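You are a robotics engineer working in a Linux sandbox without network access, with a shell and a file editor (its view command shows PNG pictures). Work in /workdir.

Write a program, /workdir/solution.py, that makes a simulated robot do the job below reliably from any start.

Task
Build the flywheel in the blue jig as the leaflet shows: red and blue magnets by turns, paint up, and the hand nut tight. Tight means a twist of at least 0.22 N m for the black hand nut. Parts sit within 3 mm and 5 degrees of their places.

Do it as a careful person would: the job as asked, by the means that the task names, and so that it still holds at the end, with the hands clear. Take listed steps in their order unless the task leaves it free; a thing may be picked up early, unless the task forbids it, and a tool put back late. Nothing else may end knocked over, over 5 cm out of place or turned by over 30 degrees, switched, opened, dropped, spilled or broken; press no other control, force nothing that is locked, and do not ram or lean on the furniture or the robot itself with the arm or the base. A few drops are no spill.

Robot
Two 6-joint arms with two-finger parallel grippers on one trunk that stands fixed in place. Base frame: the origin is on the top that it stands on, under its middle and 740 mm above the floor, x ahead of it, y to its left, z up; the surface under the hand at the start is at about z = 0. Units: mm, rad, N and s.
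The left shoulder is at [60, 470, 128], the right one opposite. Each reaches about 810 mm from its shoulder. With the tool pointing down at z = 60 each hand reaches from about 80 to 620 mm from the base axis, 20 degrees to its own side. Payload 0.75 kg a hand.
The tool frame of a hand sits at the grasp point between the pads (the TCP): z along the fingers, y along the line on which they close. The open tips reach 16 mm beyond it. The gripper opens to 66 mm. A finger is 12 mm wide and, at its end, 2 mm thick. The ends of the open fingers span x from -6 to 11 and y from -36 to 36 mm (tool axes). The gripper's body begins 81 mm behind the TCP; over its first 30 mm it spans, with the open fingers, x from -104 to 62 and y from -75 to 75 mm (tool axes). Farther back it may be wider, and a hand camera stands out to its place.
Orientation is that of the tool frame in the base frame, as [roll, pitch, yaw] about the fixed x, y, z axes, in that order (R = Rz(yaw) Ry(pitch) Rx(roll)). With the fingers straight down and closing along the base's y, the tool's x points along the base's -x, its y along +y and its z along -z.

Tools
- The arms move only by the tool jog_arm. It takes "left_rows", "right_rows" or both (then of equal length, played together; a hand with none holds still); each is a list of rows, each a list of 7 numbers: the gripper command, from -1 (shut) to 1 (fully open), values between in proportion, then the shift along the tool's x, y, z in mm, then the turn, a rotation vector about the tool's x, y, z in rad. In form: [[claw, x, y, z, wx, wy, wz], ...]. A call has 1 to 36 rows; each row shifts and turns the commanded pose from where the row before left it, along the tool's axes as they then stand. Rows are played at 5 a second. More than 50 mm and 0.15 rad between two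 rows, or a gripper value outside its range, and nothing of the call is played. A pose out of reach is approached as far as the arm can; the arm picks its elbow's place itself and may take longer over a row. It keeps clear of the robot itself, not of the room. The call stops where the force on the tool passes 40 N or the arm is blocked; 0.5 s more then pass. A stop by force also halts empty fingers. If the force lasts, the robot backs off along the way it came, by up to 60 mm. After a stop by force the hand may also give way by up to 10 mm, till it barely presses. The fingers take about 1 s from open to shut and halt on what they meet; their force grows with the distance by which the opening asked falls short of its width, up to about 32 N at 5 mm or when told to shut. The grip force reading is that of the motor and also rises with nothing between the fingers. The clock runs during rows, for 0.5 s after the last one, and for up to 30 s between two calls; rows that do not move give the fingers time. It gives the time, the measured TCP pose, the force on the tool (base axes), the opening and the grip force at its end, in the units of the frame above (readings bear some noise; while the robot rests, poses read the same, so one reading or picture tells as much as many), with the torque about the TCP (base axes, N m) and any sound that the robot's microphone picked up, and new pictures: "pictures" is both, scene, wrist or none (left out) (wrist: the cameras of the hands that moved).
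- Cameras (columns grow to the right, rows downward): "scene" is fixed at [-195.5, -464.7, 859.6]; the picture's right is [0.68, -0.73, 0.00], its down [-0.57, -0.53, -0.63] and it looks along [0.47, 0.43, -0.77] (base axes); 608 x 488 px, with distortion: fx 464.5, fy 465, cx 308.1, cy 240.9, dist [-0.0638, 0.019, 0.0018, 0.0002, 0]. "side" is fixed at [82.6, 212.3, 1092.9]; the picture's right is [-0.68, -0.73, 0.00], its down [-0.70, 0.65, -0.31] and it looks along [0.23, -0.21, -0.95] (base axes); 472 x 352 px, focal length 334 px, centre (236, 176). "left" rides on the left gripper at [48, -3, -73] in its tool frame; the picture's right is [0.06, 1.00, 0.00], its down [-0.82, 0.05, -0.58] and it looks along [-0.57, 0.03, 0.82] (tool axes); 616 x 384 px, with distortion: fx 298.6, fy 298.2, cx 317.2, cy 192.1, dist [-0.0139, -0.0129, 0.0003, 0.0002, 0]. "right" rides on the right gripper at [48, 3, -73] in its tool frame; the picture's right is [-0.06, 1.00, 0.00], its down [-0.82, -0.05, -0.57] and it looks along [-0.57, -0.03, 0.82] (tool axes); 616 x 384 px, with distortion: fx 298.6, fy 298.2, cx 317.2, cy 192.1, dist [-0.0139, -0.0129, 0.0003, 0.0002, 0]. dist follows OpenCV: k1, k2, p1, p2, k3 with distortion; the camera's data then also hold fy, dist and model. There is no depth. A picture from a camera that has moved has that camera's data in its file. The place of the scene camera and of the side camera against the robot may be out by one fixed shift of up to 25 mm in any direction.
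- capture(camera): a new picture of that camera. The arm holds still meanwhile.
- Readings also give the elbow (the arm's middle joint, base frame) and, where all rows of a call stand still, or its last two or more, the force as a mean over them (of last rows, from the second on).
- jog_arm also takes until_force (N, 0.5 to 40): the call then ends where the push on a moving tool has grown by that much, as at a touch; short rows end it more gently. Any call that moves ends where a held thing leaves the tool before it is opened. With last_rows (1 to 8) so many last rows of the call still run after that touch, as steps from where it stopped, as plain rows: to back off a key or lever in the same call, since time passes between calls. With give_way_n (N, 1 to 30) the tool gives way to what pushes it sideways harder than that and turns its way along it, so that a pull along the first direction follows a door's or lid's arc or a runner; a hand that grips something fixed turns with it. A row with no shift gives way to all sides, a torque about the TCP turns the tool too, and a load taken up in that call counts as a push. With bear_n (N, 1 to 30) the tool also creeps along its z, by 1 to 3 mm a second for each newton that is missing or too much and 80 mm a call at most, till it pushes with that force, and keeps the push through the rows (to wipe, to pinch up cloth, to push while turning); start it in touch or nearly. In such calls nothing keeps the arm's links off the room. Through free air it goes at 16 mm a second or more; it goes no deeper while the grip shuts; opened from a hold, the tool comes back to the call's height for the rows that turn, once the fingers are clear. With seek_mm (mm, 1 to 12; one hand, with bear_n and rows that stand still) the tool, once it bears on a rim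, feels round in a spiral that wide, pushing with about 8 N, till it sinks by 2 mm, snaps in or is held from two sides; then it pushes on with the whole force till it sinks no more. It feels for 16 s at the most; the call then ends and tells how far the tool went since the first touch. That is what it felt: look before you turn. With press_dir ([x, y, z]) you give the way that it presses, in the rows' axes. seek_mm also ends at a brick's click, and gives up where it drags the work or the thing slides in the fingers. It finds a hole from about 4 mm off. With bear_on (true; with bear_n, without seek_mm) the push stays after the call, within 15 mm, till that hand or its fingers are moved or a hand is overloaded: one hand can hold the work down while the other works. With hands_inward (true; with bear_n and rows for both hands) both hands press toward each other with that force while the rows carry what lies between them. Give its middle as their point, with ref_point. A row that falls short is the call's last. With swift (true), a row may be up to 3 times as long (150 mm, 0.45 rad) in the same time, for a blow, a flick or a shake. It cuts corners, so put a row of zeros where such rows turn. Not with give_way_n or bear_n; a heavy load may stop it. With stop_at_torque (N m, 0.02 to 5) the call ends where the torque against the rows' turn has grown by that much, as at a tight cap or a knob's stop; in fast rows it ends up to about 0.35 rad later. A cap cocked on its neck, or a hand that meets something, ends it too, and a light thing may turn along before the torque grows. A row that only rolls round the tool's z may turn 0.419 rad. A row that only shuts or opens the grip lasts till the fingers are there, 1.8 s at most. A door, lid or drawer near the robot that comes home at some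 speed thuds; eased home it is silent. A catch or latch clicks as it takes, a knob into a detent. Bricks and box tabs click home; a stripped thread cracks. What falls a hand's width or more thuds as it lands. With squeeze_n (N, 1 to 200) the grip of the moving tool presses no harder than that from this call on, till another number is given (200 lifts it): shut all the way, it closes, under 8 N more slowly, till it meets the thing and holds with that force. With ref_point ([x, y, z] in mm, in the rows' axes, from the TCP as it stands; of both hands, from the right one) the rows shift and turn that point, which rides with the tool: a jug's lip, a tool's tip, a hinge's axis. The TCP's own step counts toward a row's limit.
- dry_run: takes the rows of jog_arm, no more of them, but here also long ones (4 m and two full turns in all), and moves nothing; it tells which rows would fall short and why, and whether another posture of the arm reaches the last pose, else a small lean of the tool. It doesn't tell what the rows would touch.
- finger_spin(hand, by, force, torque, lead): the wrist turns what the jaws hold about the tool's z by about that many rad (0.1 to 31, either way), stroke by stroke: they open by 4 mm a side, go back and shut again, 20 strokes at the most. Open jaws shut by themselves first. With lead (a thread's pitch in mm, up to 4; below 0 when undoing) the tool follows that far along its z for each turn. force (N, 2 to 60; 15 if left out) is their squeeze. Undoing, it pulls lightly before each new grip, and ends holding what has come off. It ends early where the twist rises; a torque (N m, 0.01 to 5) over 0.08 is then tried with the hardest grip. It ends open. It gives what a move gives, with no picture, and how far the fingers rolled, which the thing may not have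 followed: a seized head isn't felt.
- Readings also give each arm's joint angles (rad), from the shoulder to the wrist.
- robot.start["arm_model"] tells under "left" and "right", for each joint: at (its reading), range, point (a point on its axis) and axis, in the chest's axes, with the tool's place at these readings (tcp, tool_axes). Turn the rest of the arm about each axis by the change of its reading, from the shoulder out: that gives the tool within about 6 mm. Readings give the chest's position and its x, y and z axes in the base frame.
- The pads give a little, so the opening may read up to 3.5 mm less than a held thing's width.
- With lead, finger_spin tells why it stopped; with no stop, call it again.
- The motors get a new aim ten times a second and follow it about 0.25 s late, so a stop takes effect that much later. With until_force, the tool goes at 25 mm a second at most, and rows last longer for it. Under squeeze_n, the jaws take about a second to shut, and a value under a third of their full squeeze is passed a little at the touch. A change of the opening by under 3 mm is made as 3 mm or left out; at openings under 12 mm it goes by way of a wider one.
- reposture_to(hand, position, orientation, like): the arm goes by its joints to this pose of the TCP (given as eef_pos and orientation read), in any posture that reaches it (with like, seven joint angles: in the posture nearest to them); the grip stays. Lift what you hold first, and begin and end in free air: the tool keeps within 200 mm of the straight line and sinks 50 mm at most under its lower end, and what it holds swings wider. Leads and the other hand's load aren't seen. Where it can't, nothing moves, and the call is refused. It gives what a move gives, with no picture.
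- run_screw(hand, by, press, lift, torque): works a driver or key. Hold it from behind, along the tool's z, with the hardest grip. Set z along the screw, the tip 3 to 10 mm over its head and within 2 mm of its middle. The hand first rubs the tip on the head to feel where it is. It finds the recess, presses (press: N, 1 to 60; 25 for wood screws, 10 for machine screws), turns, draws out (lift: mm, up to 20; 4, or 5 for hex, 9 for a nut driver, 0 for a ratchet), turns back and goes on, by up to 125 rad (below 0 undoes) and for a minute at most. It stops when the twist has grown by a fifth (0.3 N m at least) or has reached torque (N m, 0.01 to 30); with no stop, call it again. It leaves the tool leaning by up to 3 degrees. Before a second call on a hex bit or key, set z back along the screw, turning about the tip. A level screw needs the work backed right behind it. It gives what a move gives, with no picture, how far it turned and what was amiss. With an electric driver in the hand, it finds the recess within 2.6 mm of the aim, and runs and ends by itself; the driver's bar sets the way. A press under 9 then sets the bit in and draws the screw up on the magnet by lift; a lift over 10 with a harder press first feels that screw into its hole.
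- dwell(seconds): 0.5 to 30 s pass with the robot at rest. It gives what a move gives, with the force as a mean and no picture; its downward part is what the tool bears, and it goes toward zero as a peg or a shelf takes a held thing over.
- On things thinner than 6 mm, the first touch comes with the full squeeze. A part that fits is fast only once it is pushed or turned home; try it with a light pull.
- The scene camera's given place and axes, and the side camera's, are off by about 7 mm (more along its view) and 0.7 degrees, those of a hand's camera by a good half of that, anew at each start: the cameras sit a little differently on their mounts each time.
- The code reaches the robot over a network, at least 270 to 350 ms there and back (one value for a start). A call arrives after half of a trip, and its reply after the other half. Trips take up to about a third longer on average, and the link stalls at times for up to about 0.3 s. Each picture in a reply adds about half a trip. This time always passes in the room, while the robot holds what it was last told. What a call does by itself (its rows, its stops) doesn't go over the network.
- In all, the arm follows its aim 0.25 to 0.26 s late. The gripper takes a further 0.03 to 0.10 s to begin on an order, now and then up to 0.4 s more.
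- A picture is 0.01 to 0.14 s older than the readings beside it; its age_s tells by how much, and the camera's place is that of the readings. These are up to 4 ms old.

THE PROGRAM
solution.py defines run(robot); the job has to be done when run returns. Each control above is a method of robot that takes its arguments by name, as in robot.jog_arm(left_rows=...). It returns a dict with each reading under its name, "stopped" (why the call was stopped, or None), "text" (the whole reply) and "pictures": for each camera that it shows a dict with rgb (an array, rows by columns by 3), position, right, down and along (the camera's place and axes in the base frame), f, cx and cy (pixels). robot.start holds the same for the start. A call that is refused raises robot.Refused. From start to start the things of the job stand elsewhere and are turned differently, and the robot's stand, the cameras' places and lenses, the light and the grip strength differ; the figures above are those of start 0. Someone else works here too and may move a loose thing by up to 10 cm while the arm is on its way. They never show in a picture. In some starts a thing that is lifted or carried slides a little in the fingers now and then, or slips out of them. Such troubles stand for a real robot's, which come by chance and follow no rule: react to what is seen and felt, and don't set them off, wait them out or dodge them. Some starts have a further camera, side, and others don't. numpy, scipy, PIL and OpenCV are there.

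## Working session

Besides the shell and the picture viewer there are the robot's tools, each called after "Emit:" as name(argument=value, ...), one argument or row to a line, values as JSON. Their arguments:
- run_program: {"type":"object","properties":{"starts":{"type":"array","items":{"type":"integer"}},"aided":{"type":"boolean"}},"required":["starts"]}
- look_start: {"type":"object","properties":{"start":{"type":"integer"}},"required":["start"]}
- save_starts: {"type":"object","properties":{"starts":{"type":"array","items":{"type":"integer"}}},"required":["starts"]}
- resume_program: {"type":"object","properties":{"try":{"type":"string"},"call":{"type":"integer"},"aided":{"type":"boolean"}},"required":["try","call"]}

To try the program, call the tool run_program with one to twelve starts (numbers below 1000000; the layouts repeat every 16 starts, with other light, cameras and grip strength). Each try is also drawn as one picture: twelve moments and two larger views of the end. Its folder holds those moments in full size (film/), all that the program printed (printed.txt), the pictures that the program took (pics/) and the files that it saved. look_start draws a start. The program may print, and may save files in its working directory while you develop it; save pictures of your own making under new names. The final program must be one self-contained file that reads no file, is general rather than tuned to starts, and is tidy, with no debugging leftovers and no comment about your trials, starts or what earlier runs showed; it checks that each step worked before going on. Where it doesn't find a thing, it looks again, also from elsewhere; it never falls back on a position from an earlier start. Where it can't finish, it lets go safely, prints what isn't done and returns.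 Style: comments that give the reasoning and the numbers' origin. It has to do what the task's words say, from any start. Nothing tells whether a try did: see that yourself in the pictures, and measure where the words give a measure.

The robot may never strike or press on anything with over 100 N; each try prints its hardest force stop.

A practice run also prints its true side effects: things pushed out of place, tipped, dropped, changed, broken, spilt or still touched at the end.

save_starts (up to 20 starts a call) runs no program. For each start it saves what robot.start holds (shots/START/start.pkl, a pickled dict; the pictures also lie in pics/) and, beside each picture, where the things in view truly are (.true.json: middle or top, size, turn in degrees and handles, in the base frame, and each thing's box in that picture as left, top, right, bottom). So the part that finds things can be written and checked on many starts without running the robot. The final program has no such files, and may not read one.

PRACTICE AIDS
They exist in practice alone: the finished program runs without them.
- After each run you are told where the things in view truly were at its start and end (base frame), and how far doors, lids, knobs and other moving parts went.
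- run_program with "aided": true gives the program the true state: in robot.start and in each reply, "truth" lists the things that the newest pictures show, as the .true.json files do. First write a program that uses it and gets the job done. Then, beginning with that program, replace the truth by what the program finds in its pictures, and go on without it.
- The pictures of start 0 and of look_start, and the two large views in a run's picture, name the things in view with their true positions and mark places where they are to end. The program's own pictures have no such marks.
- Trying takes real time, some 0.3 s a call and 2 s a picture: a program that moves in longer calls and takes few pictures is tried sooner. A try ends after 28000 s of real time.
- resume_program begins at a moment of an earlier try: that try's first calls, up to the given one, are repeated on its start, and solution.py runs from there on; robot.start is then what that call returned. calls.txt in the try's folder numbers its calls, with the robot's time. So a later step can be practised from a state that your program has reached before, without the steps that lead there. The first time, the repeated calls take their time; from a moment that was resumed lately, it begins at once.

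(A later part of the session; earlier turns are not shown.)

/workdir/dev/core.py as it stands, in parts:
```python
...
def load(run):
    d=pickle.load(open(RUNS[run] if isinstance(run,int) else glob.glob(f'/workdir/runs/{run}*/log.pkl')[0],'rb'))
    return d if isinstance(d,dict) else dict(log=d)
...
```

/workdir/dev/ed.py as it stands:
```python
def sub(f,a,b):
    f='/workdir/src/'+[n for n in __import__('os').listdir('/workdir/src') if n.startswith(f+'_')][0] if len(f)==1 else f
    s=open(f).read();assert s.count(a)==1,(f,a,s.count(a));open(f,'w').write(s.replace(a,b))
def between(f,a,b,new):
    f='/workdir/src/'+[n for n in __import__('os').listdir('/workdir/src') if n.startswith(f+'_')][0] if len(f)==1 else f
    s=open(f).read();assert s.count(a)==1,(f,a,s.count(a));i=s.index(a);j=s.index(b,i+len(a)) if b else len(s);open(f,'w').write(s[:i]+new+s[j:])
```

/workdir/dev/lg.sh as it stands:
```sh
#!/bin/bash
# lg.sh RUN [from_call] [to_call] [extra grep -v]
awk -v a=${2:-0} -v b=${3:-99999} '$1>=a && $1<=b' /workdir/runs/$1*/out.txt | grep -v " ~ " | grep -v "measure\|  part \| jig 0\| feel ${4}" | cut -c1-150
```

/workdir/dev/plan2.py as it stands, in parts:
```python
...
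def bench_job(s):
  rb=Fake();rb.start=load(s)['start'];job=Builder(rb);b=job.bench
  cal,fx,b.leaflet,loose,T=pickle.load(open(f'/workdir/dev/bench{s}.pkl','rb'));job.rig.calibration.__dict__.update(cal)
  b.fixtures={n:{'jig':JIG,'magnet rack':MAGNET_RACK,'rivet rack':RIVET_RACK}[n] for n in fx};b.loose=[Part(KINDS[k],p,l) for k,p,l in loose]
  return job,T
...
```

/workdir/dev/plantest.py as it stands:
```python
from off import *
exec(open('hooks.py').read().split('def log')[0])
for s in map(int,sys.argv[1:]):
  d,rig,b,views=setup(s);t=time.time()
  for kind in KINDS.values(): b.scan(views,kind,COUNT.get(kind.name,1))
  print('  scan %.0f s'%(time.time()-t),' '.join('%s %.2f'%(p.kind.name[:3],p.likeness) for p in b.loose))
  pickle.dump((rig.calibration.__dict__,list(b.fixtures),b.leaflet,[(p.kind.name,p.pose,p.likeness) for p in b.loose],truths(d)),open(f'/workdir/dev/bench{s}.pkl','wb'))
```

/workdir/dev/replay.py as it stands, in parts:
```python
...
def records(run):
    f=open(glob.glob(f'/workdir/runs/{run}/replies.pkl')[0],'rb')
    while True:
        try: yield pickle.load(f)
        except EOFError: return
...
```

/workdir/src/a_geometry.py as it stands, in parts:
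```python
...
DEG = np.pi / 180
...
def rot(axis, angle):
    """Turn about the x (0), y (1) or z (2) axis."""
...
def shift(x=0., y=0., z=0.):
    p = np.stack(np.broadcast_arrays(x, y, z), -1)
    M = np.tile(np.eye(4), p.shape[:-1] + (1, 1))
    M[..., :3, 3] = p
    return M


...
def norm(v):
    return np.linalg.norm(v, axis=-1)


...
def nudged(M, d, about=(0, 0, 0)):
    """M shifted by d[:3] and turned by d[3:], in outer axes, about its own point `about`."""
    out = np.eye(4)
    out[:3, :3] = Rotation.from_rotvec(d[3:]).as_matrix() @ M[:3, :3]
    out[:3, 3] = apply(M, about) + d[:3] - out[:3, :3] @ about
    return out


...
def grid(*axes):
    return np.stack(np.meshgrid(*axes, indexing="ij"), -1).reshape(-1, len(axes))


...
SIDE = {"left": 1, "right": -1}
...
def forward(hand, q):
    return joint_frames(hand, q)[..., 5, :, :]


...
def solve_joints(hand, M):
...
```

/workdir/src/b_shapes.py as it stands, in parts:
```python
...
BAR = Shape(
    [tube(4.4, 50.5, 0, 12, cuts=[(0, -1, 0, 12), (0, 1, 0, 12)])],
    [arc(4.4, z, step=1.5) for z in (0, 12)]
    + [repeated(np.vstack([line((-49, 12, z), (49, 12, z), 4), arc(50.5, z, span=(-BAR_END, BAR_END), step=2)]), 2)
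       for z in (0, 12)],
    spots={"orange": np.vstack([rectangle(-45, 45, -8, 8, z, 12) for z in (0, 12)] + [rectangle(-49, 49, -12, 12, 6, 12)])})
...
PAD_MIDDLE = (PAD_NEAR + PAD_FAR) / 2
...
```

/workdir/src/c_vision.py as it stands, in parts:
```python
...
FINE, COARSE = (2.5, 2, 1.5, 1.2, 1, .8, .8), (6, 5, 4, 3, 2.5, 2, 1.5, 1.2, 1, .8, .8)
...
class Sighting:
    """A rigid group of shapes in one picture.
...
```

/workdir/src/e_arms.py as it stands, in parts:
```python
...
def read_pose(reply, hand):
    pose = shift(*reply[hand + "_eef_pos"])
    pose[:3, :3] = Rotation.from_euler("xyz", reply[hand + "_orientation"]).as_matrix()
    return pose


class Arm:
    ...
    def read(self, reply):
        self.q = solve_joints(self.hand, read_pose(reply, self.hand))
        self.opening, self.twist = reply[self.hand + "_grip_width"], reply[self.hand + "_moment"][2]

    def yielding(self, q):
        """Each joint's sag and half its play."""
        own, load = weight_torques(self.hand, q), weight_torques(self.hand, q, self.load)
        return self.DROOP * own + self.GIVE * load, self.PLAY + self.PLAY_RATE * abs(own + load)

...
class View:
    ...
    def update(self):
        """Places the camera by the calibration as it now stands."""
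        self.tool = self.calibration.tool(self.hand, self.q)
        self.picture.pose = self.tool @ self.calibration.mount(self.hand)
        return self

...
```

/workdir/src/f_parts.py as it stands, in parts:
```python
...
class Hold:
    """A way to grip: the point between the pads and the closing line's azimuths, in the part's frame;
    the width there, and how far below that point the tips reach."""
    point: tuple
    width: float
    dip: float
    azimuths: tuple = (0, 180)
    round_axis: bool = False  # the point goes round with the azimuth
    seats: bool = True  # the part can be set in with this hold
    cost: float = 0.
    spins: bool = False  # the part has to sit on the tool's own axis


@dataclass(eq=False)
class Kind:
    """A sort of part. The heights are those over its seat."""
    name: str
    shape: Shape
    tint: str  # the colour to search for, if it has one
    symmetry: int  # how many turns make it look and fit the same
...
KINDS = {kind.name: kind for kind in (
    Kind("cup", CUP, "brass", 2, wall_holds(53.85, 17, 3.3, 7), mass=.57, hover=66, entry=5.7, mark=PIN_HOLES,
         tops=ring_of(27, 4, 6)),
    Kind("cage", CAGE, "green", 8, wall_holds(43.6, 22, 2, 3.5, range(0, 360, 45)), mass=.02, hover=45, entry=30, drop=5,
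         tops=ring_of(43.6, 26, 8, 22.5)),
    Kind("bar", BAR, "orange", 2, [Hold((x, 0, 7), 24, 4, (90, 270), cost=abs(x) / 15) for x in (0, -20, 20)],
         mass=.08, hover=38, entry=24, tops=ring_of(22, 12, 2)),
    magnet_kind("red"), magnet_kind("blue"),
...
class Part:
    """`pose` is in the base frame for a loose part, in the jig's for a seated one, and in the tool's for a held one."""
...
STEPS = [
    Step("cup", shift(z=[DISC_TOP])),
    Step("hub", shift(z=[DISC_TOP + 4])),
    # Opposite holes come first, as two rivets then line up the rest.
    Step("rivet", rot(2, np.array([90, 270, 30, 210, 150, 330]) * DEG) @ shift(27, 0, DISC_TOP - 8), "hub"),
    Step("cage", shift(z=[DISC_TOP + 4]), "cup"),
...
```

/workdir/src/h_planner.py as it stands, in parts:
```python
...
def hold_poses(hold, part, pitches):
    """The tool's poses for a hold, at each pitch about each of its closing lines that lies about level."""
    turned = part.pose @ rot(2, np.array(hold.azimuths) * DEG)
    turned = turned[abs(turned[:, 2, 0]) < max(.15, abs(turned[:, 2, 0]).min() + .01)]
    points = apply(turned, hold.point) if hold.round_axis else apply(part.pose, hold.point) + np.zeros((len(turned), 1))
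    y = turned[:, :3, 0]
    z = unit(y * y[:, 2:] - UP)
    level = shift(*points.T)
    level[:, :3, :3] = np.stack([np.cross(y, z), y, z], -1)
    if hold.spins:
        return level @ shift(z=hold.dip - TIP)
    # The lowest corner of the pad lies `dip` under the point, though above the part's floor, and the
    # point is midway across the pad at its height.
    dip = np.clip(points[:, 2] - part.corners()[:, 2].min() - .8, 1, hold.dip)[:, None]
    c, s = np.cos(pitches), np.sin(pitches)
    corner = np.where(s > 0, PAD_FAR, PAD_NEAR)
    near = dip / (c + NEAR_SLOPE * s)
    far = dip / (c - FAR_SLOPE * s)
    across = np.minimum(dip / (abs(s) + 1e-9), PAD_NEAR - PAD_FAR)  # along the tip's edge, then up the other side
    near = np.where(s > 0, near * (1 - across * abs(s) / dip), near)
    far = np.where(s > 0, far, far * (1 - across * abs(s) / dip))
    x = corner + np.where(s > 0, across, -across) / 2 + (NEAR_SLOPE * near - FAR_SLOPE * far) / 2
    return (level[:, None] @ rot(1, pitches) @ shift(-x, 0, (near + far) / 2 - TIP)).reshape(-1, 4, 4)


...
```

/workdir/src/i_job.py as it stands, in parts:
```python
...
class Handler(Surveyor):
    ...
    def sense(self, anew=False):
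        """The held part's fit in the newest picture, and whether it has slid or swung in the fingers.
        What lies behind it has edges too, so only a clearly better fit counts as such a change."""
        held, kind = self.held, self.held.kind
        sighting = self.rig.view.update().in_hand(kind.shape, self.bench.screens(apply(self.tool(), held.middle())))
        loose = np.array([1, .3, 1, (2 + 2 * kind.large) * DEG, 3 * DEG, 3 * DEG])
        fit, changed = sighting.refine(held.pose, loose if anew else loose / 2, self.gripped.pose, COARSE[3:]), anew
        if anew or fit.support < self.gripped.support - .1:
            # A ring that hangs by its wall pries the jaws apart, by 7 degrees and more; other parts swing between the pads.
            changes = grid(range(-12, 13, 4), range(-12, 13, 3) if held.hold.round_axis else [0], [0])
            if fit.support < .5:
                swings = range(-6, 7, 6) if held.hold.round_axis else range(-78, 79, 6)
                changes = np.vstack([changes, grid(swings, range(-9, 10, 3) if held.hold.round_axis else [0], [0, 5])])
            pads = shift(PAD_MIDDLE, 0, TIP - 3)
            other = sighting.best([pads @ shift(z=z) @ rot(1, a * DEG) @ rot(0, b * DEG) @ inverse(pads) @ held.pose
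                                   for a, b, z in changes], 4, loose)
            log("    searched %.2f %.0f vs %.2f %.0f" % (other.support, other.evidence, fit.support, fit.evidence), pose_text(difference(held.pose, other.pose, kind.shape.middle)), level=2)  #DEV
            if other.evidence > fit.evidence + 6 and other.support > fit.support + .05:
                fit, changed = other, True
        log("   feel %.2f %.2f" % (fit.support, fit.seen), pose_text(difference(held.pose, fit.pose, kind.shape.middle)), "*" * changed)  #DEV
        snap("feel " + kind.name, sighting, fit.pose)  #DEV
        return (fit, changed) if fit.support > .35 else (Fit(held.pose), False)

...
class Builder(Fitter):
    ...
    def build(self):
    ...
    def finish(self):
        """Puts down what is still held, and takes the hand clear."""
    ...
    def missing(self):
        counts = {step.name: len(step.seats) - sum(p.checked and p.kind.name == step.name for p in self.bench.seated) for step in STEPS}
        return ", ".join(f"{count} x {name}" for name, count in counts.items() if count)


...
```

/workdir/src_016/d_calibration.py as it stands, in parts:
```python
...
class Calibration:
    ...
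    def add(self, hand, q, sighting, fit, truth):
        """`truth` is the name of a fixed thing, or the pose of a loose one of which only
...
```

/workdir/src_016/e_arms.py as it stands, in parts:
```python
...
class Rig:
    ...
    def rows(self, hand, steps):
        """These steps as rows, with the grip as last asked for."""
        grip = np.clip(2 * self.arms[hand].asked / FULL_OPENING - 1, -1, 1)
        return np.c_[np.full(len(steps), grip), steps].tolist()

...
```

```bash
cd /workdir/dev; export OMP_NUM_THREADS=1; python3 - <<E
from ed import *
sub('f','''    spins: bool = False  # the part has to sit on the tool's own axis
''','''    spins: bool = False  # the part has to sit on the tool's own axis
    lean: float = 0.  # of the closing line, in degrees

    @property
    def tips(self):
        """By how many degrees the part may tip about the tool's x. A ring that hangs by
        its wall pries the jaws apart, and a part that is gripped askew may settle on the pads."""
        return np.arange(-12, 13, 3) if self.round_axis else np.unique([0, self.lean / 2, self.lean])
''')
sub('f','''    Kind("bar", BAR, "orange", 2, [Hold((x, 0, 7), 24, 4, (90, 270), cost=abs(x) / 15) for x in (0, -20, 20)],
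''','''    # The bar is too long to be gripped end to end, so one that lies across the far end of the reach is gripped askew.
    Kind("bar", BAR, "orange", 2, [Hold((x, 0, 7), 24, 4, (90, 270), cost=abs(x) / 15) for x in (0, -20, 20)]
         + [Hold((0, 0, 8), 24.5, 4, (90, 270), seats=False, cost=3, lean=lean) for lean in (-14, 14)],
''')
sub('h','''    level[:, :3, :3] = np.stack([np.cross(y, z), y, z], -1)
''','''    level[:, :3, :3] = np.stack([np.cross(y, z), y, z], -1) @ rot(0, hold.lean * DEG)[:3, :3]
''')
between('i','            # A ring that hangs by its wall pries','            pads = shift(PAD_MIDDLE','''            changes = grid(range(-12, 13, 4), held.hold.tips, [0])
            if fit.support < .5:  # it may have slid, or swung far round between the pads
                swings = range(-6, 7, 6) if held.hold.round_axis else range(-78, 79, 6)
                changes = np.vstack([changes, grid(swings, held.hold.tips, [0, 5])])
''')
E
python3 plan2.py 15 
```

```text
15 (266.8 59.5 0.0 t0.0 h0.7)
  bar 0.58 (601.1 -248.4 -0.0 t0.0 h98.7) right cost 6.4 lean 14 34.5 STAGE level 46 
  nut 0.40 (497.4 -252.9 -0.0 t0.0 h45.0) right cost 0.9 lean 0 44.5 STAGE level 102 
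```

```bash
cd /workdir/dev; export OMP_NUM_THREADS=1; cat replay.py | head -40; ./lg.sh 014_start8 | grep -v "   at \|fit \|grip" | head -120; ls ../runs/014_start8/ck | tr '\n' ' '
```

```text
"""replay.py RUN [upto]: runs the current sources against a run's recorded replies; keeps the job in `job`"""
import sys,glob,pickle,os,time
sys.path.insert(0,'/workdir/dev')
def records(run):
    f=open(glob.glob(f'/workdir/runs/{run}/replies.pkl')[0],'rb')
    while True:
        try: yield pickle.load(f)
        except EOFError: return
class Done(BaseException): pass
class Robot:
    class Refused(Exception): pass
    def __init__(s,run,upto): s.it=records(run);s.start=next(s.it)[2];s.n=0;s.upto=upto
    def __getattr__(s,name):
        def call(**kw):
            s.n+=1
            if s.n>s.upto: raise Done
            try: n,k,r=next(s.it)
            except StopIteration: raise Done
            if n!=name or sorted(k)!=sorted(kw): print('DIVERGED at',s.n,n,list(k),name,list(kw));raise Done
            return r
        return call
def replay(run,upto=10**9,own=False,out=sys.stdout,patch=None):
    g={'__name__':'sol'};import types;m=types.ModuleType('sol');sys.modules['sol']=m;g=m.__dict__
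    if own: exec(compile(open(f'/workdir/runs/{run}/solution.py').read(),f'/workdir/runs/{run}/solution.py','exec'),g)
    else:
        for f in sorted(glob.glob('/workdir/src/[a-z]_*.py')): exec(compile(''.join('\n' if l.rstrip().endswith('#FINAL') else l for l in open(f)),f,'exec'),g)
        src=open(f'/workdir/runs/{run}/solution.py').read();i=src.find('DEV_LIMITS=');exec(src[i:src.index('\n',i)] if i>0 else 'DEV_LIMITS={}',g)
        exec(open('/workdir/dev/hooks.py').read(),g)
    g['_D'].update(replay=True,out=out,dir='/tmp/replay',nosnap=out is None)
    B=g['Builder'];init=B.__init__
    def keep(s,r): g['job']=s;init(s,r)
    B.__init__=keep
    if patch: patch(g)
    try: g['run'](Robot(run,upto))
    except Done: pass
    return g
if __name__=='__main__': replay(sys.argv[1],int(sys.argv[2]) if len(sys.argv)>2 else 10**9,'own' in sys.argv)
29 131 survey 25 views; jig (319.1 11.6 0.0 t0.0 h0.1) [('m', '(9.5 -189.9 0.0 t0.0 h0.0)'), ('r', '(25.0 -334.8 0.0 t0.0 h-0.0)')] leaflet (218.4 7.3
29 131 PART cup (209.8 194.3 -0.5 t0.0 h115.0) ('left', 0.9)
30 166    plan cost 0.9 lean 10 opening 13.3 goal 1
35 175    deliver None
37 182    put down [0.7 0.1 -1.5|-0.2 -0.0 -0.1]
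39 186 PART cup (135.7 196.9 53.2 t71.3 h105.6) None
40 189    plan cost 0.9 lean 10 opening 13.3 goal 1
45 199    deliver ('cost 0.4', '(0.0 0.0 30.0 t0.0 h180.0)')
46 205    over [1.2 -1.5 67.6|-0.0 -0.4 -0.1]
47 208    over [-0.3 -1.7 11.5|-0.6 0.3 -0.2]
48 210    over [-0.1 1.9 6.3|0.1 -0.1 0.1]
49 212    over [0.2 0.1 8.7|0.2 -0.1 0.2]
50 213    entered [0.0 -1.0 5.2|-3.9 -0.6 -0.6] of 0
51 216    over [0.3 0.9 7.0|3.8 0.7 0.7]
52 218    over [0.5 -1.0 8.8|-0.1 0.1 -0.2]
53 220    entered [-0.2 -0.9 3.9|-2.3 -0.8 -0.4] of 0
54 222    over [0.2 1.0 8.5|1.7 0.2 0.4]
55 224    over [-0.6 -0.2 9.3|0.1 -0.3 -0.3]
56 226    entered [-0.0 -1.1 4.9|-3.3 -1.1 -0.6] of 0
57 228    over [-0.2 1.0 6.4|3.3 0.8 0.5]
58 230    over [-0.4 -1.2 8.4|0.2 0.2 -0.2]
59 232    entered [-0.7 -0.3 2.5|-0.1 -0.4 -0.1] of 0
60 234    over [0.4 0.4 8.7|-0.1 0.1 0.4]
61 236    entered [-0.4 0.1 2.6|-0.6 0.7 -0.4] of 0
62 238    over [1.4 0.4 10.1|0.2 0.1 0.2]
63 240    entered [-0.2 -0.9 4.5|-4.1 -2.7 -0.5] of 0
63 240 TROUBLE the cup won't go in
65 243    deliver ('cost 0.4', '(0.0 0.0 30.0 t0.0 h180.0)')
66 246    over [0.9 0.3 64.0|2.9 1.0 0.6]
67 248    over [0.8 -0.8 10.0|0.1 -0.2 0.0]
68 250    entered [-0.4 0.2 1.2|-0.0 -0.1 -0.1] of 0
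69 252    down [-0.0 -0.8 1.2|-0.3 -0.2 0.0] of 0.0
72 259 PART hub (471.1 57.3 -0.0 t0.0 h-130.2) ('left', 0.9)
73 264    plan cost 1.0 lean 10 opening 41 goal 0
78 274    deliver ('cost 0.3', '(0.0 0.0 34.0 t0.0 h0.0)')
80 287    over [0.5 0.4 64.3|0.3 0.2 0.2]
81 290    over [1.0 -1.0 26.5|-0.2 -0.2 0.1]
82 292    entered [-0.0 0.1 18.4|0.5 -0.1 0.2] of 18
83 294    down [0.1 0.0 0.2|0.4 0.1 -0.0] of 0.0
86 300 PART rivet (528.8 -276.9 -0.0 t0.0 h0.0) ('right', 1.5)
88 310    plan cost 1.6 lean 0 opening 21 goal 13
92 317    deliver ('cost 1.5', 'spot (139.1 -13.7 0.0 t0.0 h100.0)')
95 329    put down [0.5 0.7 -0.6|0.1 -0.2 0.1]
97 333 PART rivet (139.7 -13.0 0.0 t0.0 h100.0) ('right', 1.5)
98 336    plan cost 1.6 lean 0 opening 21 goal 18
103 345    deliver ('cost 1.0', '(0.2 26.7 22.0 t0.0 h0.2)')
104 350    over [1.1 -1.9 32.6|0.1 0.5 -0.4]
105 352    over [-1.2 2.2 24.2|0.6 0.5 -0.2]
106 354    over [0.4 0.5 20.6|-0.0 -0.2 0.2]
107 356    entered [-0.1 0.2 10.4|0.5 -0.9 -0.1] of 12
108 358    down [-0.9 -0.2 2.7|-0.2 0.2 -0.1] of 2.5
111 363 PART rivet (350.4 -449.2 -0.0 t0.0 h0.0) ('right', 1.1)
112 369    plan cost 1.2 lean 0 opening 21 goal 13
116 378    deliver ('cost 2.2', '(0.3 -27.3 22.0 t0.0 h105.2)')
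117 385    over [-1.7 -0.0 35.1|0.1 -0.3 -0.0]
118 387    over [-1.2 0.3 21.8|-0.4 0.2 -0.1]
119 389    entered [0.1 4.2 17.3|-1.0 0.5 -0.1] of 12
120 391    over [0.2 1.3 20.3|1.5 -0.2 -0.1]
121 393    over [-1.1 -0.4 20.7|0.7 1.2 -0.3]
122 395    entered [0.3 1.1 13.7|0.4 -0.6 0.2] of 12
123 397    down [-0.6 1.4 5.2|0.1 -0.1 0.3] of 4.5
126 403 PART cage (263.7 346.0 -0.0 t0.0 h0.0) ('left', 1.9)
128 412    plan cost 2.0 lean 0 opening 12 goal 7
132 421    deliver ('cost 2.0', '(-0.3 0.4 34.0 t0.0 h-45.0)')
133 427    over [1.4 -0.0 46.4|0.3 0.1 -0.0]
134 429    over [-0.5 -0.8 32.0|0.0 -0.1 -0.0]
135 432    entered [0.1 -0.1 26.6|-0.2 -0.1 -0.0] of 25
136 434    down [0.2 0.0 7.7|-0.2 -0.1 0.1] of 6.0
139 440 PART red magnet (234.1 -103.1 -0.0 t0.0 h-129.6) ('right', 1.9)
141 450    plan cost 1.9 lean 10 opening 16.2 goal 0
145 457    deliver ('cost 2.0', '(48.1 0.4 35.5 t0.0 h0.0)')
146 466    over [0.3 0.4 39.7|-0.1 0.8 0.2]
147 468    over [-0.4 -0.5 30.8|-0.2 -0.2 -0.1]
148 470    entered [0.2 -0.1 24.6|0.0 -0.5 -0.0] of 23.5
149 472    down [0.5 0.0 13.3|0.3 -0.2 -0.1] of 12.0
152 477 PART red magnet (394.2 -149.8 5.0 t0.0 h0.0) ('right', 3.0)
153 481    plan cost 3.0 lean 20 opening 16.2 goal 0
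158 490    deliver ('cost 3.0', '(-0.3 48.8 35.5 t0.0 h90.0)')
159 497    over [-0.1 1.0 45.7|0.4 -0.0 -0.3]
160 499    over [-0.0 -0.6 31.0|0.1 -0.1 0.3]
161 501    entered [0.1 0.2 21.8|-0.2 -0.0 -0.3] of 23.5
162 503    down [0.9 0.3 13.7|0.1 0.1 -0.1] of 13.5
165 508 PART blue magnet (353.7 -216.6 -0.0 t0.0 h0.0) ('right', 5.5)
167 521    plan cost 5.5 lean 30 opening 16.2 goal 0
172 535    deliver ('cost 4.5', '(33.9 34.6 35.5 t0.0 h45.0)')
173 541    over [2.5 1.0 39.1|-0.1 -0.1 -0.3]
174 543    over [0.0 -1.5 31.2|-0.3 0.3 -0.5]
175 545    entered [-0.6 -0.1 23.1|-0.0 -0.1 -0.2] of 23.5
176 546    down [-0.7 -0.4 11.1|0.0 -0.0 -0.1] of 13.0
179 552 PART liner (435.0 385.7 -0.0 t0.0 h0.0) ('left', 1.8)
181 562    plan cost 1.9 lean 0 opening 17.4 goal 22
185 571    deliver ('cost 2.4', '(-0.3 0.4 45.5 t0.0 h-30.0)')
186 577    over [1.0 -1.9 31.9|0.1 0.8 -0.4]
187 579    over [0.8 0.1 16.4|0.3 0.4 0.1]
188 581    entered [0.9 -0.2 10.5|1.9 -2.4 0.0] of 9.5
189 583    down [0.5 -0.3 3.8|-0.3 -0.4 -0.1] of 1.0
192 589 PART bar (462.2 -121.9 -0.0 t0.0 h127.7) ('right', 0.1)
194 600    plan cost 0.1 lean 0 opening 34 goal 0
198 608    deliver ('cost 0.0', '(0.0 0.0 61.5 t0.0 h90.0)')
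199 613    over [-0.6 -0.2 39.1|-0.5 -0.1 0.1]
200 615    over [-0.6 0.2 28.4|0.0 0.5 -0.3]
201 617    entered [1.0 -0.1 23.9|0.1 -0.6 -0.2] of 18.5
202 619    over [-0.4 0.3 24.5|-0.4 -0.1 -0.0]
203 621    entered [-0.0 1.1 24.9|0.5 0.0 0.0] of 18.5
204 622    over [-0.7 0.1 28.8|0.1 0.2 0.1]
205 625    entered [2.1 1.3 24.8|0.1 -0.3 0.0] of 18.5
206 626    over [-0.1 -0.9 26.5|-0.5 0.1 0.2]
207 628    entered [0.1 -0.0 17.5|-0.1 -0.2 -0.1] of 18.5
208 630    down [1.6 -0.1 1.2|0.1 -0.4 0.0] of 0.0
211 636 PART nut (534.4 -383.5 -0.0 t0.0 h45.0) ('right', 0.1)
212 642    plan cost 0.2 lean 0 opening 44.5 goal 2
217 651    deliver ('cost 0.1', '(0.0 0.0 73.5 t0.0 h120.0)')
218 658    over [2.9 -1.0 22.8|0.1 -0.1 -0.5]
219 660    over [-0.1 0.5 16.8|0.2 0.3 0.1]
220 662    entered [0.4 0.8 12.3|0.3 -0.5 -0.1] of 6.5
221 664    over [-0.6 0.1 13.6|-0.4 -0.1 -0.0]
222 666    entered [-0.3 1.6 12.4|0.8 -0.1 -0.1] of 6.5
223 668    over [0.2 -0.8 14.7|-0.1 -0.1 -0.1]
224 670    entered [0.4 -0.6 11.2|-0.2 0.2 -0.1] of 6.5
225 672    over [-0.2 0.7 18.9|0.1 0.1 0.2]
0029.pkl 0035.pkl 0039.pkl 0045.pkl 0065.pkl 0071.pkl 0072.pkl 0078.pkl 0085.pkl 0086.pkl 0092.pkl 0097.pkl 0103.pkl 0110.pkl 0111.pkl 0116.pkl 0125.pkl 0126.pkl 0132.pkl 0138.pkl 0139.pkl 0145.pkl 0151.pkl 0152.pkl 0158.pkl 0164.pkl 0165.pkl 0172.pkl 0178.pkl 0179.pkl 0185.pkl 0191.pkl 0192.pkl 0198.pkl 0210.pkl 0211.pkl 0217.pkl 0232.pkl 0247.pkl 0262.pkl 
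```

```bash
cd /workdir/dev; export OMP_NUM_THREADS=1; cat > fuzz.py <<'E'
"""fuzz.py SEED SECONDS: runs the job against a dummy robot with random outcomes, to find crashes"""
from plan2 import *
import traceback,random,collections
from replay import records
seed,T=int(sys.argv[1]),float(sys.argv[2]);rnd=random.Random(seed)
def dev_checkpoint(*a): pass
def dev_trouble(t): TR[str(t)]+=1
def log_parts(*a): pass
TR=collections.Counter()
PICS=[]
for i,(n,k,r) in enumerate(records('014_start8')):
    if i and r.get('pictures') and i%6==0: PICS.append(next(iter(r['pictures'].values())))
class Out(BaseException): pass
class Dummy:
    class Refused(Exception): pass
    def __init__(s,start): s.start=start;s.r={k:v for k,v in start.items() if k!='pictures'};s.n=0;s.cmd={h:read_pose(start,h) for h in SIDE}
    def jog_arm(s,pictures=None,stop_at_torque=None,**kw):
        s.n+=1
        if s.n>s.limit or time.time()>END: raise Out
        (k,rows),=kw.items();h=k[:-5];assert 1<=len(rows)<=36
        for row in rows:
            assert np.isfinite(row).all() and norm(np.array(row[1:4]))<=50 and (norm(np.array(row[4:]))<=.15 or norm(np.array(row[4:6]))==0 and abs(row[6])<.419),row
            s.cmd[h]=s.cmd[h]@nudged(np.eye(4),np.array(row[1:]))
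        arm=job.rig.arms[h];q=solve_joints(h,s.cmd[h]);sag,play=arm.yielding(q);M=forward(h,q+sag-getattr(arm,'way',0)*play)
        r=dict(s.r);r[h+'_eef_pos']=M[:3,3];r[h+'_orientation']=Rotation.from_matrix(M[:3,:3]).as_euler('xyz');w=(rows[-1][0]+1)*33
        if w==0:
            f=sys._getframe();hold=job.held and job.held.hold
            while f and not hold: hold=f.f_locals.get('hold') if f.f_code.co_name=='closes_on' else None;f=f.f_back
            w=hold.width-1 if hold and rnd.random()>BAD/2 else 0
        r[h+'_grip_width']=w;r[h+'_moment']=[0,0,rnd.choice([0,.3,.6])];r['stopped']=None
        if stop_at_torque and rnd.random()<.2: r['stopped']='torque'
        elif rnd.random()<BAD/10: r['stopped']='force';s.cmd[h]=M
        s.r=dict(r);r['pictures']={h:rnd.choice(PICS)} if pictures else {}
        return r
_refine,_slide=Sighting.refine,Sighting.slide
def refine(s,pose,sigma,prior=None,tolerances=FINE):
    fit=_refine(s,pose,sigma,prior,tolerances[:1]);fit.pose=pose
    if rnd.random()>BAD: fit.support,fit.seen=.9,.9
    return fit
def slide(s,pose,reach):
    l,p=_slide(s,pose,reach) if rnd.random()<.02 else (.1,pose)
    return (.7 if LUCK[0] else l),pose
_search=Sighting.search
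def search(s,poses,reach,keep=1):
    LUCK[0]=rnd.random()>BAD;return _search(s,list(poses)[:3],reach,keep)
Sighting.refine,Sighting.slide,Sighting.search=refine,slide,search;LUCK=[True]
hit=set()
def tracer(frame,event,arg):
    if not frame.f_code.co_filename.endswith(('i_job.py','g_bench.py','h_planner.py')): return None
    def line(frame,event,arg): hit.add((frame.f_code.co_filename,frame.f_lineno));return line
    return line
sys.settrace(tracer)
END=time.time()+T;ALL=list(STEPS);seen=set()
while time.time()<END:
    s=rnd.randrange(16);job,_=bench_job(s);job.robot=job.rig.robot=rb=Dummy(load(s)['start']);BAD=rnd.choice([0,.1,.3,.6]);rb.limit=70
    k=rnd.choice(list(range(9))+[8,8]);b=job.bench
    for step in ALL[:k]:
        b.loose=[p for p in b.loose if p.kind.name!=step.name];b.seated+=[Part(KINDS[step.name],x,seat=x,checked=True,firm=True) for x in step.seats]
    try:
        try: job.build();print('built',s,k,BAD,rb.n)
        except Defeat as e: print('defeat',s,k,BAD,e,job.missing())
        except Out: pass
        rb.limit+=30;job.finish()
    except Out: pass
    except Exception:
        t=traceback.format_exc()
        if t[-300:] not in seen: seen.add(t[-300:]);print(t[-1500:])
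sys.settrace(None);print(TR)
pickle.dump(hit,open(f'/tmp/hit{seed}.pkl','wb'))
E
(python3 fuzz.py 1 240 > /tmp/f1.txt 2>&1 &); python3 fuzz.py 2 240 > /tmp/f2.txt 2>&1; sleep 8; cat /tmp/f1.txt /tmp/f2.txt | cut -c1-400
```

```text
Traceback (most recent call last):
  File "/workdir/dev/fuzz.py", line 60, in <module>
    try: job.build();print('built',s,k,BAD,rb.n)
         ~~~~~~~~~^^
  File "/workdir/src/i_job.py", line 683, in build
    dev_checkpoint(self, troubled)  #DEV
    ^^^^^^^^^^^^^^
NameError: name 'dev_checkpoint' is not defined

Counter()
Traceback (most recent call last):
  File "/workdir/dev/fuzz.py", line 60, in <module>
    try: job.build();print('built',s,k,BAD,rb.n)
         ~~~~~~~~~^^
  File "/workdir/src/i_job.py", line 683, in build
    dev_checkpoint(self, troubled)  #DEV
    ^^^^^^^^^^^^^^
NameError: name 'dev_checkpoint' is not defined

Counter()
```

```bash
cd /workdir/dev; export OMP_NUM_THREADS=1; python3 - <<E
from ed import *
sub('/workdir/dev/fuzz.py','TR=collections.Counter()\n','TR=collections.Counter()\nimport core;core.__dict__.update(dev_checkpoint=dev_checkpoint,dev_trouble=dev_trouble,log_parts=log_parts,pose_text=pose_text)\n')
E
(python3 fuzz.py 1 240 > /tmp/f1.txt 2>&1 &); python3 fuzz.py 2 240 > /tmp/f2.txt 2>&1; sleep 8; cat /tmp/f1.txt /tmp/f2.txt | cut -c1-400
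```

```text
built 11 8 0.1 25
built 0 8 0.3 33
Traceback (most recent call last):
  File "/workdir/dev/fuzz.py", line 64, in <module>
    rb.limit+=30;job.finish()
                 ~~~~~~~~~~^^
  File "/workdir/src/i_job.py", line 701, in finish
    self.recover()
    ~~~~~~~~~~~~^^
  File "/workdir/src/i_job.py", line 660, in recover
    self.withdraw()
    ~~~~~~~~~~~~~^^
  File "/workdir/src/i_job.py", line 49, in withdraw
    self.rig.follow(self.hand, self.planner.raised(self.hand, tool, points, max(level, 40)), NEAR)
    ~~~~~~~~~~~~~~~^^^^^^^^^^^^^^^^^^^^^^^^^^^^^^^^^^^^^^^^^^^^^^^^^^^^^^^^^^^^^^^^^^^^^^^^^^^^^^^
  File "/workdir/src/e_arms.py", line 204, in follow
    self.send(hand, rows, look)
    ~~~~~~~~~^^^^^^^^^^^^^^^^^^
  File "/workdir/src/e_arms.py", line 186, in send
    reply = self.robot.jog_arm(**{hand + "_rows": rows[first:first + 36]}, **shown, **stops)
  File "/workdir/dev/fuzz.py", line 23, in jog_arm
    assert np.isfinite(row).all() and norm(np.array(row[1:4]))<=50 and (norm(np.array(row[4:]))<=.15 or norm(np.array(row[4:6]))==0 and abs(row[6])<.419),row
           ^^^^^^^^^^^^^^^^^^^^^^^^^^^^^^^^^^^^^^^^^^^^^^^^^^^^^^^^^^^^^^^^^^^^^^^^^^^^^^^^^^^^^^^^^^^^^^^^^^^^^^^^^^^^^^^^^^^^^^^^^^^^^^^^^^^^^^^^^^^^^^
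AssertionError: [-1.0, 0.445466994746198, -0.14222100854648545, -1.450748578889877, 0.0024247504860974243, -0.0002038402906624282, 0.34980217146828074]

built 0 8 0 49
Traceback (most recent call last):
  File "/workdir/dev/fuzz.py", line 64, in <module>
    rb.limit+=30;job.finish()
                 ~~~~~~~~~~^^
  File "/workdir/src/i_job.py", line 701, in finish
    self.recover()
    ~~~~~~~~~~~~^^
  File "/workdir/src/i_job.py", line 652, in recover
    self.withdraw()
    ~~~~~~~~~~~~~^^
  File "/workdir/src/i_job.py", line 49, in withdraw
    self.rig.follow(self.hand, self.planner.raised(self.hand, tool, points, max(level, 40)), NEAR)
    ~~~~~~~~~~~~~~~^^^^^^^^^^^^^^^^^^^^^^^^^^^^^^^^^^^^^^^^^^^^^^^^^^^^^^^^^^^^^^^^^^^^^^^^^^^^^^^
  File "/workdir/src/e_arms.py", line 204, in follow
    self.send(hand, rows, look)
    ~~~~~~~~~^^^^^^^^^^^^^^^^^^
  File "/workdir/src/e_arms.py", line 186, in send
    reply = self.robot.jog_arm(**{hand + "_rows": rows[first:first + 36]}, **shown, **stops)
  File "/workdir/dev/fuzz.py", line 23, in jog_arm
    assert np.isfinite(row).all() and norm(np.array(row[1:4]))<=50 and (norm(np.array(row[4:]))<=.15 or norm(np.array(row[4:6]))==0 and abs(row[6])<.419),row
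           ^^^^^^^^^^^^^^^^^^^^^^^^^^^^^^^^^^^^^^^^^^^^^^^^^^^^^^^^^^^^^^^^^^^^^^^^^^^^^^^^^^^^^^^^^^^^^^^^^^^^^^^^^^^^^^^^^^^^^^^^^^^^^^^^^^^^^^^^^^^^^^
AssertionError: [-1.0, -6.480758218203064, -19.16025818523235, -1.8621945753787834, -0.04748774616469397, -0.043543199756506286, 0.1483030423138827]

built 5 8 0.3 32
built 0 7 0.1 47
built 2 7 0.1 44
built 11 8 0.1 43
built 1 8 0.1 31
built 14 8 0.1 55
built 11 8 0.3 58
built 4 8 0 48
defeat 7 6 0.6 the liner couldn't be set in 1 x liner, 1 x bar, 1 x nut
built 12 8 0.1 37
built 9 8 0.1 61
built 2 8 0 34
built 10 8 0.3 47
built 5 8 0 39
Traceback (most recent call last):
  File "/workdir/dev/fuzz.py", line 64, in <module>
    rb.limit+=30;job.finish()
                 ~~~~~~~~~~^^
  File "/workdir/src/i_job.py", line 704, in finish
    self.withdraw()
    ~~~~~~~~~~~~~^^
  File "/workdir/src/i_job.py", line 49, in withdraw
    self.rig.follow(self.hand, self.planner.raised(self.hand, tool, points, max(level, 40)), NEAR)
    ~~~~~~~~~~~~~~~^^^^^^^^^^^^^^^^^^^^^^^^^^^^^^^^^^^^^^^^^^^^^^^^^^^^^^^^^^^^^^^^^^^^^^^^^^^^^^^
  File "/workdir/src/e_arms.py", line 204, in follow
    self.send(hand, rows, look)
    ~~~~~~~~~^^^^^^^^^^^^^^^^^^
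  File "/workdir/src/e_arms.py", line 186, in send
    reply = self.robot.jog_arm(**{hand + "_rows": rows[first:first + 36]}, **shown, **stops)
  File "/workdir/dev/fuzz.py", line 23, in jog_arm
    assert np.isfinite(row).all() and norm(np.array(row[1:4]))<=50 and (norm(np.array(row[4:]))<=.15 or norm(np.array(row[4:6]))==0 and abs(row[6])<.419),row
           ^^^^^^^^^^^^^^^^^^^^^^^^^^^^^^^^^^^^^^^^^^^^^^^^^^^^^^^^^^^^^^^^^^^^^^^^^^^^^^^^^^^^^^^^^^^^^^^^^^^^^^^^^^^^^^^^^^^^^^^^^^^^^^^^^^^^^^^^^^^^^^
AssertionError: [1.0, 0.8133710149530771, 51.99924783391364, -7.9307214671718915, -0.0027069087929977045, -0.03564615507003307, -0.07078035655663718]

built 2 8 0.1 46
Counter({'the arm stopped: force': 74, 'the nut has gone': 26, 'the rivet has gone': 24, 'there is no clear way': 15, "the fingers didn't close on the nut": 9, 'the red magnet has gone': 5, 'the blue magnet has gone': 4, "the fingers didn't close on the rivet": 3, 'the bar has gone': 3, 'the liner has gone': 2, "the rivet can't be reached": 2, "the blue magnet can't be reached": 1, "the fingers di
built 9 8 0.1 40
Traceback (most recent call last):
  File "/workdir/dev/fuzz.py", line 64, in <module>
    rb.limit+=30;job.finish()
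                 ~~~~~~~~~~^^
  File "/workdir/src/i_job.py", line 704, in finish
    self.withdraw()
    ~~~~~~~~~~~~~^^
  File "/workdir/src/i_job.py", line 49, in withdraw
    self.rig.follow(self.hand, self.planner.raised(self.hand, tool, points, max(level, 40)), NEAR)
    ~~~~~~~~~~~~~~~^^^^^^^^^^^^^^^^^^^^^^^^^^^^^^^^^^^^^^^^^^^^^^^^^^^^^^^^^^^^^^^^^^^^^^^^^^^^^^^
  File "/workdir/src/e_arms.py", line 204, in follow
    self.send(hand, rows, look)
    ~~~~~~~~~^^^^^^^^^^^^^^^^^^
  File "/workdir/src/e_arms.py", line 186, in send
    reply = self.robot.jog_arm(**{hand + "_rows": rows[first:first + 36]}, **shown, **stops)
  File "/workdir/dev/fuzz.py", line 23, in jog_arm
    assert np.isfinite(row).all() and norm(np.array(row[1:4]))<=50 and (norm(np.array(row[4:]))<=.15 or norm(np.array(row[4:6]))==0 and abs(row[6])<.419),row
           ^^^^^^^^^^^^^^^^^^^^^^^^^^^^^^^^^^^^^^^^^^^^^^^^^^^^^^^^^^^^^^^^^^^^^^^^^^^^^^^^^^^^^^^^^^^^^^^^^^^^^^^^^^^^^^^^^^^^^^^^^^^^^^^^^^^^^^^^^^^^^^
AssertionError: [1.0, -30.514090278693203, 38.040979943813795, 11.213147431943781, -0.02010572848513439, -0.03629476474088911, -0.10412693973521127]

nt call last):
  File "/workdir/dev/fuzz.py", line 64, in <module>
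    rb.limit+=30;job.finish()
                 ~~~~~~~~~~^^
  File "/workdir/src/i_job.py", line 703, in finish
    self.lay_down()
    ~~~~~~~~~~~~~^^
  File "/workdir/src/i_job.py", line 334, in lay_down
    return self.put_down(plan.spot)
           ~~~~~~~~~~~~~^^^^^^^^^^^
  File "/workdir/src/i_job.py", line 321, in put_down
    self.travel(self.aim(shift(z=15) @ pose), look=True)
    ~~~~~~~~~~~^^^^^^^^^^^^^^^^^^^^^^^^^^^^^^^^^^^^^^^^^
  File "/workdir/src/i_job.py", line 41, in travel
    self.rig.follow(self.hand, path, LADEN if self.held else BRISK, opening, look)
    ~~~~~~~~~~~~~~~^^^^^^^^^^^^^^^^^^^^^^^^^^^^^^^^^^^^^^^^^^^^^^^^^^^^^^^^^^^^^^^
  File "/workdir/src/e_arms.py", line 204, in follow
    self.send(hand, rows, look)
    ~~~~~~~~~^^^^^^^^^^^^^^^^^^
  File "/workdir/src/e_arms.py", line 186, in send
    reply = self.robot.jog_arm(**{hand + "_rows": rows[first:first + 36]}, **shown, **stops)
  File "/workdir/dev/fuzz.py", line 23, in jog_arm
    assert np.isfinite(row).all() and norm(np.array(row[1:4]))<=50 and (norm(np.array(row[4:]))<=.15 or norm(np.array(row[4:6]))==0 and abs(row[6])<.419),row
           ^^^^^^^^^^^^^^^^^^^^^^^^^^^^^^^^^^^^^^^^^^^^^^^^^^^^^^^^^^^^^^^^^^^^^^^^^^^^^^^^^^^^^^^^^^^^^^^^^^^^^^^^^^^^^^^^^^^^^^^^^^^^^^^^^^^^^^^^^^^^^^
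AssertionError: [-1.0, 11.711484442241215, 53.41889448182134, 6.901378545202789, -0.01350390832144232, 0.011551412065215719, 0.01014502328057205]

Traceback (most recent call last):
  File "/workdir/dev/fuzz.py", line 64, in <module>
    rb.limit+=30;job.finish()
                 ~~~~~~~~~~^^
  File "/workdir/src/i_job.py", line 704, in finish
    self.withdraw()
    ~~~~~~~~~~~~~^^
  File "/workdir/src/i_job.py", line 49, in withdraw
    self.rig.follow(self.hand, self.planner.raised(self.hand, tool, points, max(level, 40)), NEAR)
    ~~~~~~~~~~~~~~~^^^^^^^^^^^^^^^^^^^^^^^^^^^^^^^^^^^^^^^^^^^^^^^^^^^^^^^^^^^^^^^^^^^^^^^^^^^^^^^
  File "/workdir/src/e_arms.py", line 204, in follow
    self.send(hand, rows, look)
    ~~~~~~~~~^^^^^^^^^^^^^^^^^^
  File "/workdir/src/e_arms.py", line 186, in send
    reply = self.robot.jog_arm(**{hand + "_rows": rows[first:first + 36]}, **shown, **stops)
  File "/workdir/dev/fuzz.py", line 23, in jog_arm
    assert np.isfinite(row).all() and norm(np.array(row[1:4]))<=50 and (norm(np.array(row[4:]))<=.15 or norm(np.array(row[4:6]))==0 and abs(row[6])<.419),row
           ^^^^^^^^^^^^^^^^^^^^^^^^^^^^^^^^^^^^^^^^^^^^^^^^^^^^^^^^^^^^^^^^^^^^^^^^^^^^^^^^^^^^^^^^^^^^^^^^^^^^^^^^^^^^^^^^^^^^^^^^^^^^^^^^^^^^^^^^^^^^^^
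AssertionError: [1.0, -8.127658589778378, 1.2620415279034205, 4.359655779310785, 0.06452577893924286, 0.03010438694904767, -0.13280742548460828]

defeat 9 8 0.6 the nut is tight, but doesn't seem to be down on the bar 1 x nut
Traceback (most recent call last):
  File "/workdir/dev/fuzz.py", line 64, in <module>
    rb.limit+=30;job.finish()
                 ~~~~~~~~~~^^
  File "/workdir/src/i_job.py", line 704, in finish
    self.withdraw()
    ~~~~~~~~~~~~~^^
  File "/workdir/src/i_job.py", line 49, in withdraw
    self.rig.follow(self.hand, self.planner.raised(self.hand, tool, points, max(level, 40)), NEAR)
    ~~~~~~~~~~~~~~~^^^^^^^^^^^^^^^^^^^^^^^^^^^^^^^^^^^^^^^^^^^^^^^^^^^^^^^^^^^^^^^^^^^^^^^^^^^^^^^
  File "/workdir/src/e_arms.py", line 204, in follow
    self.send(hand, rows, look)
    ~~~~~~~~~^^^^^^^^^^^^^^^^^^
  File "/workdir/src/e_arms.py", line 186, in send
    reply = self.robot.jog_arm(**{hand + "_rows": rows[first:first + 36]}, **shown, **stops)
  File "/workdir/dev/fuzz.py", line 23, in jog_arm
    assert np.isfinite(row).all() and norm(np.array(row[1:4]))<=50 and (norm(np.array(row[4:]))<=.15 or norm(np.array(row[4:6]))==0 and abs(row[6])<.419),row
           ^^^^^^^^^^^^^^^^^^^^^^^^^^^^^^^^^^^^^^^^^^^^^^^^^^^^^^^^^^^^^^^^^^^^^^^^^^^^^^^^^^^^^^^^^^^^^^^^^^^^^^^^^^^^^^^^^^^^^^^^^^^^^^^^^^^^^^^^^^^^^^
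AssertionError: [1.0, 8.316633686369668, -3.842736493877851, -3.2064679094134476, 0.05360139157143813, -0.09157224824582655, -0.10869539823045338]

Traceback (most recent call last):
  File "/workdir/dev/fuzz.py", line 64, in <module>
    rb.limit+=30;job.finish()
                 ~~~~~~~~~~^^
  File "/workdir/src/i_job.py", line 704, in finish
    self.withdraw()
    ~~~~~~~~~~~~~^^
  File "/workdir/src/i_job.py", line 49, in withdraw
    self.rig.follow(self.hand, self.planner.raised(self.hand, tool, points, max(level, 40)), NEAR)
    ~~~~~~~~~~~~~~~^^^^^^^^^^^^^^^^^^^^^^^^^^^^^^^^^^^^^^^^^^^^^^^^^^^^^^^^^^^^^^^^^^^^^^^^^^^^^^^
  File "/workdir/src/e_arms.py", line 204, in follow
    self.send(hand, rows, look)
    ~~~~~~~~~^^^^^^^^^^^^^^^^^^
  File "/workdir/src/e_arms.py", line 186, in send
    reply = self.robot.jog_arm(**{hand + "_rows": rows[first:first + 36]}, **shown, **stops)
  File "/workdir/dev/fuzz.py", line 23, in jog_arm
    assert np.isfinite(row).all() and norm(np.array(row[1:4]))<=50 and (norm(np.array(row[4:]))<=.15 or norm(np.array(row[4:6]))==0 and abs(row[6])<.419),row
           ^^^^^^^^^^^^^^^^^^^^^^^^^^^^^^^^^^^^^^^^^^^^^^^^^^^^^^^^^^^^^^^^^^^^^^^^^^^^^^^^^^^^^^^^^^^^^^^^^^^^^^^^^^^^^^^^^^^^^^^^^^^^^^^^^^^^^^^^^^^^^^
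AssertionError: [1.0, -21.33161860614348, -46.08841833242309, 3.695170303206737, 0.008037020578694376, -0.031186810138223508, 0.0590227686299184]

built 13 8 0.1 31
Counter({'the arm stopped: force': 53, 'the nut has gone': 10, 'the rivet has gone': 10, "the fingers didn't close on the nut": 10, 'the red magnet has gone': 9, 'the cup has gone': 7, 'the bar has gone': 6, 'the liner has gone': 5, "the fingers didn't close on the bar": 3, "the bar can't be reached": 3, "the fingers didn't close on the rivet": 3, "the red magnet can't be reached": 3, "the fingers
```

```bash
cd /workdir/dev; cat > cov.py <<'E'
import pickle,glob,dis,types
hit=set().union(*[pickle.load(open(f,'rb')) for f in glob.glob('/tmp/hit*.pkl')])
for f in ('/workdir/src/g_bench.py','/workdir/src/h_planner.py','/workdir/src/i_job.py'):
    src=open(f).read();L=src.splitlines();lines=set()
    def walk(c,depth):
        if c.co_flags&1: lines.update(l for _,_,l in c.co_lines() if l and l!=c.co_firstlineno)
        for k in c.co_consts:
            if isinstance(k,types.CodeType): walk(k,depth+1)
    walk(compile(src,f,'exec'),0)
    miss=[l for l in sorted(lines) if (f,l) not in hit]
    for l in miss:
        if 'i_job' in f and l>150 or 'h_pl' in f or 'g_b' in f and l>185: print(f[13:14],l,L[l-1].strip()[:110])
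E
python3 cov.py
```

```text
g 186 likeness, pose = sighting.search([shift(*point[:2]) @ rot(2, heading(self.jig()))], 60)[0]
g 187 fit = sighting.refine(pose, spread(3, 2, .5, 2))
g 188 found.append((likeness * fit.support * (fit.seen > .55), fit.pose))
g 189 picture.forget()
g 190 mark, pose = max(found, key=lambda f: f[0], default=(0, None))
g 191 if mark > .3:
g 192 self.add_fixture(name, shape, pose)
g 279 self.loose += self.judge(kind, [found for view in views for found in self.candidates(view, kind)], views)[:wan
h 260 continue
i 151 bench.measure(view, "jig")
i 152 views.append(view)
i 153 if hand == "right":
i 154 for name, shape in (("magnet rack", MAGNET_RACK), ("rivet rack", RIVET_RACK)):
i 155 bench.find_rack(views, name, shape)
i 156 for view in views if name in bench.fixtures else ():
i 157 bench.measure(view, name)
i 158 view.picture.forget()
i 159 self.rig.calibration.fix("jig")
i 160 log("survey", len(views), "views; jig", pose_text(bench.jig()), [(n, pose_text(inverse(bench.jig()) @ p)) for 
i 161 for kind in KINDS.values():
i 162 bench.scan(views, kind, sum(len(step.seats) for step in STEPS if step.name == kind.name))
i 163 log_parts(self)  #DEV
i 238 return True
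i 295 raise Trouble("the fingers met something")
i 335 for spot in self.planner.free_spots([self.hand], kind.shape.bound + 15):
i 336 tool = downward(np.arctan2(*(spot - SHOULDER[self.hand])[1::-1]), 0)
i 337 lowest = apply(tool, np.vstack([held.corners(), hand_points(0)]))[:, 2].min()
i 338 return self.put_down(shift(*(spot - apply(tool, held.middle()))[:2], 1 - lowest) @ tool @ held.pose)
i 339 raise Defeat(f"there is no room to put the {kind.name} down")
i 416 return False
i 492 self.bench.loose.append(Part(part.kind, self.bench.jig() @ fit.pose, 9, part.tries))
i 525 break
i 526 return False
i 611 bench.mistaken = []
i 612 raise Defeat(f"no {kind.name} was found")
i 713 robot = dev_wrap(robot)  #DEV
i 714 builder = Builder(robot)
i 715 try:
i 716 if not dev_resume(builder):  #DEV
i 717 builder.survey()  #DEV
i 718 builder.survey()  #FINAL
i 719 builder.build()
i 720 print("The flywheel is built and the nut is tight.")
i 721 except (Trouble, Defeat) as trouble:
i 722 print(f"Not done, because {trouble}. Not in place: {builder.missing()}.")
i 724 builder.finish()
i 725 dev_end(builder)  #DEV
```

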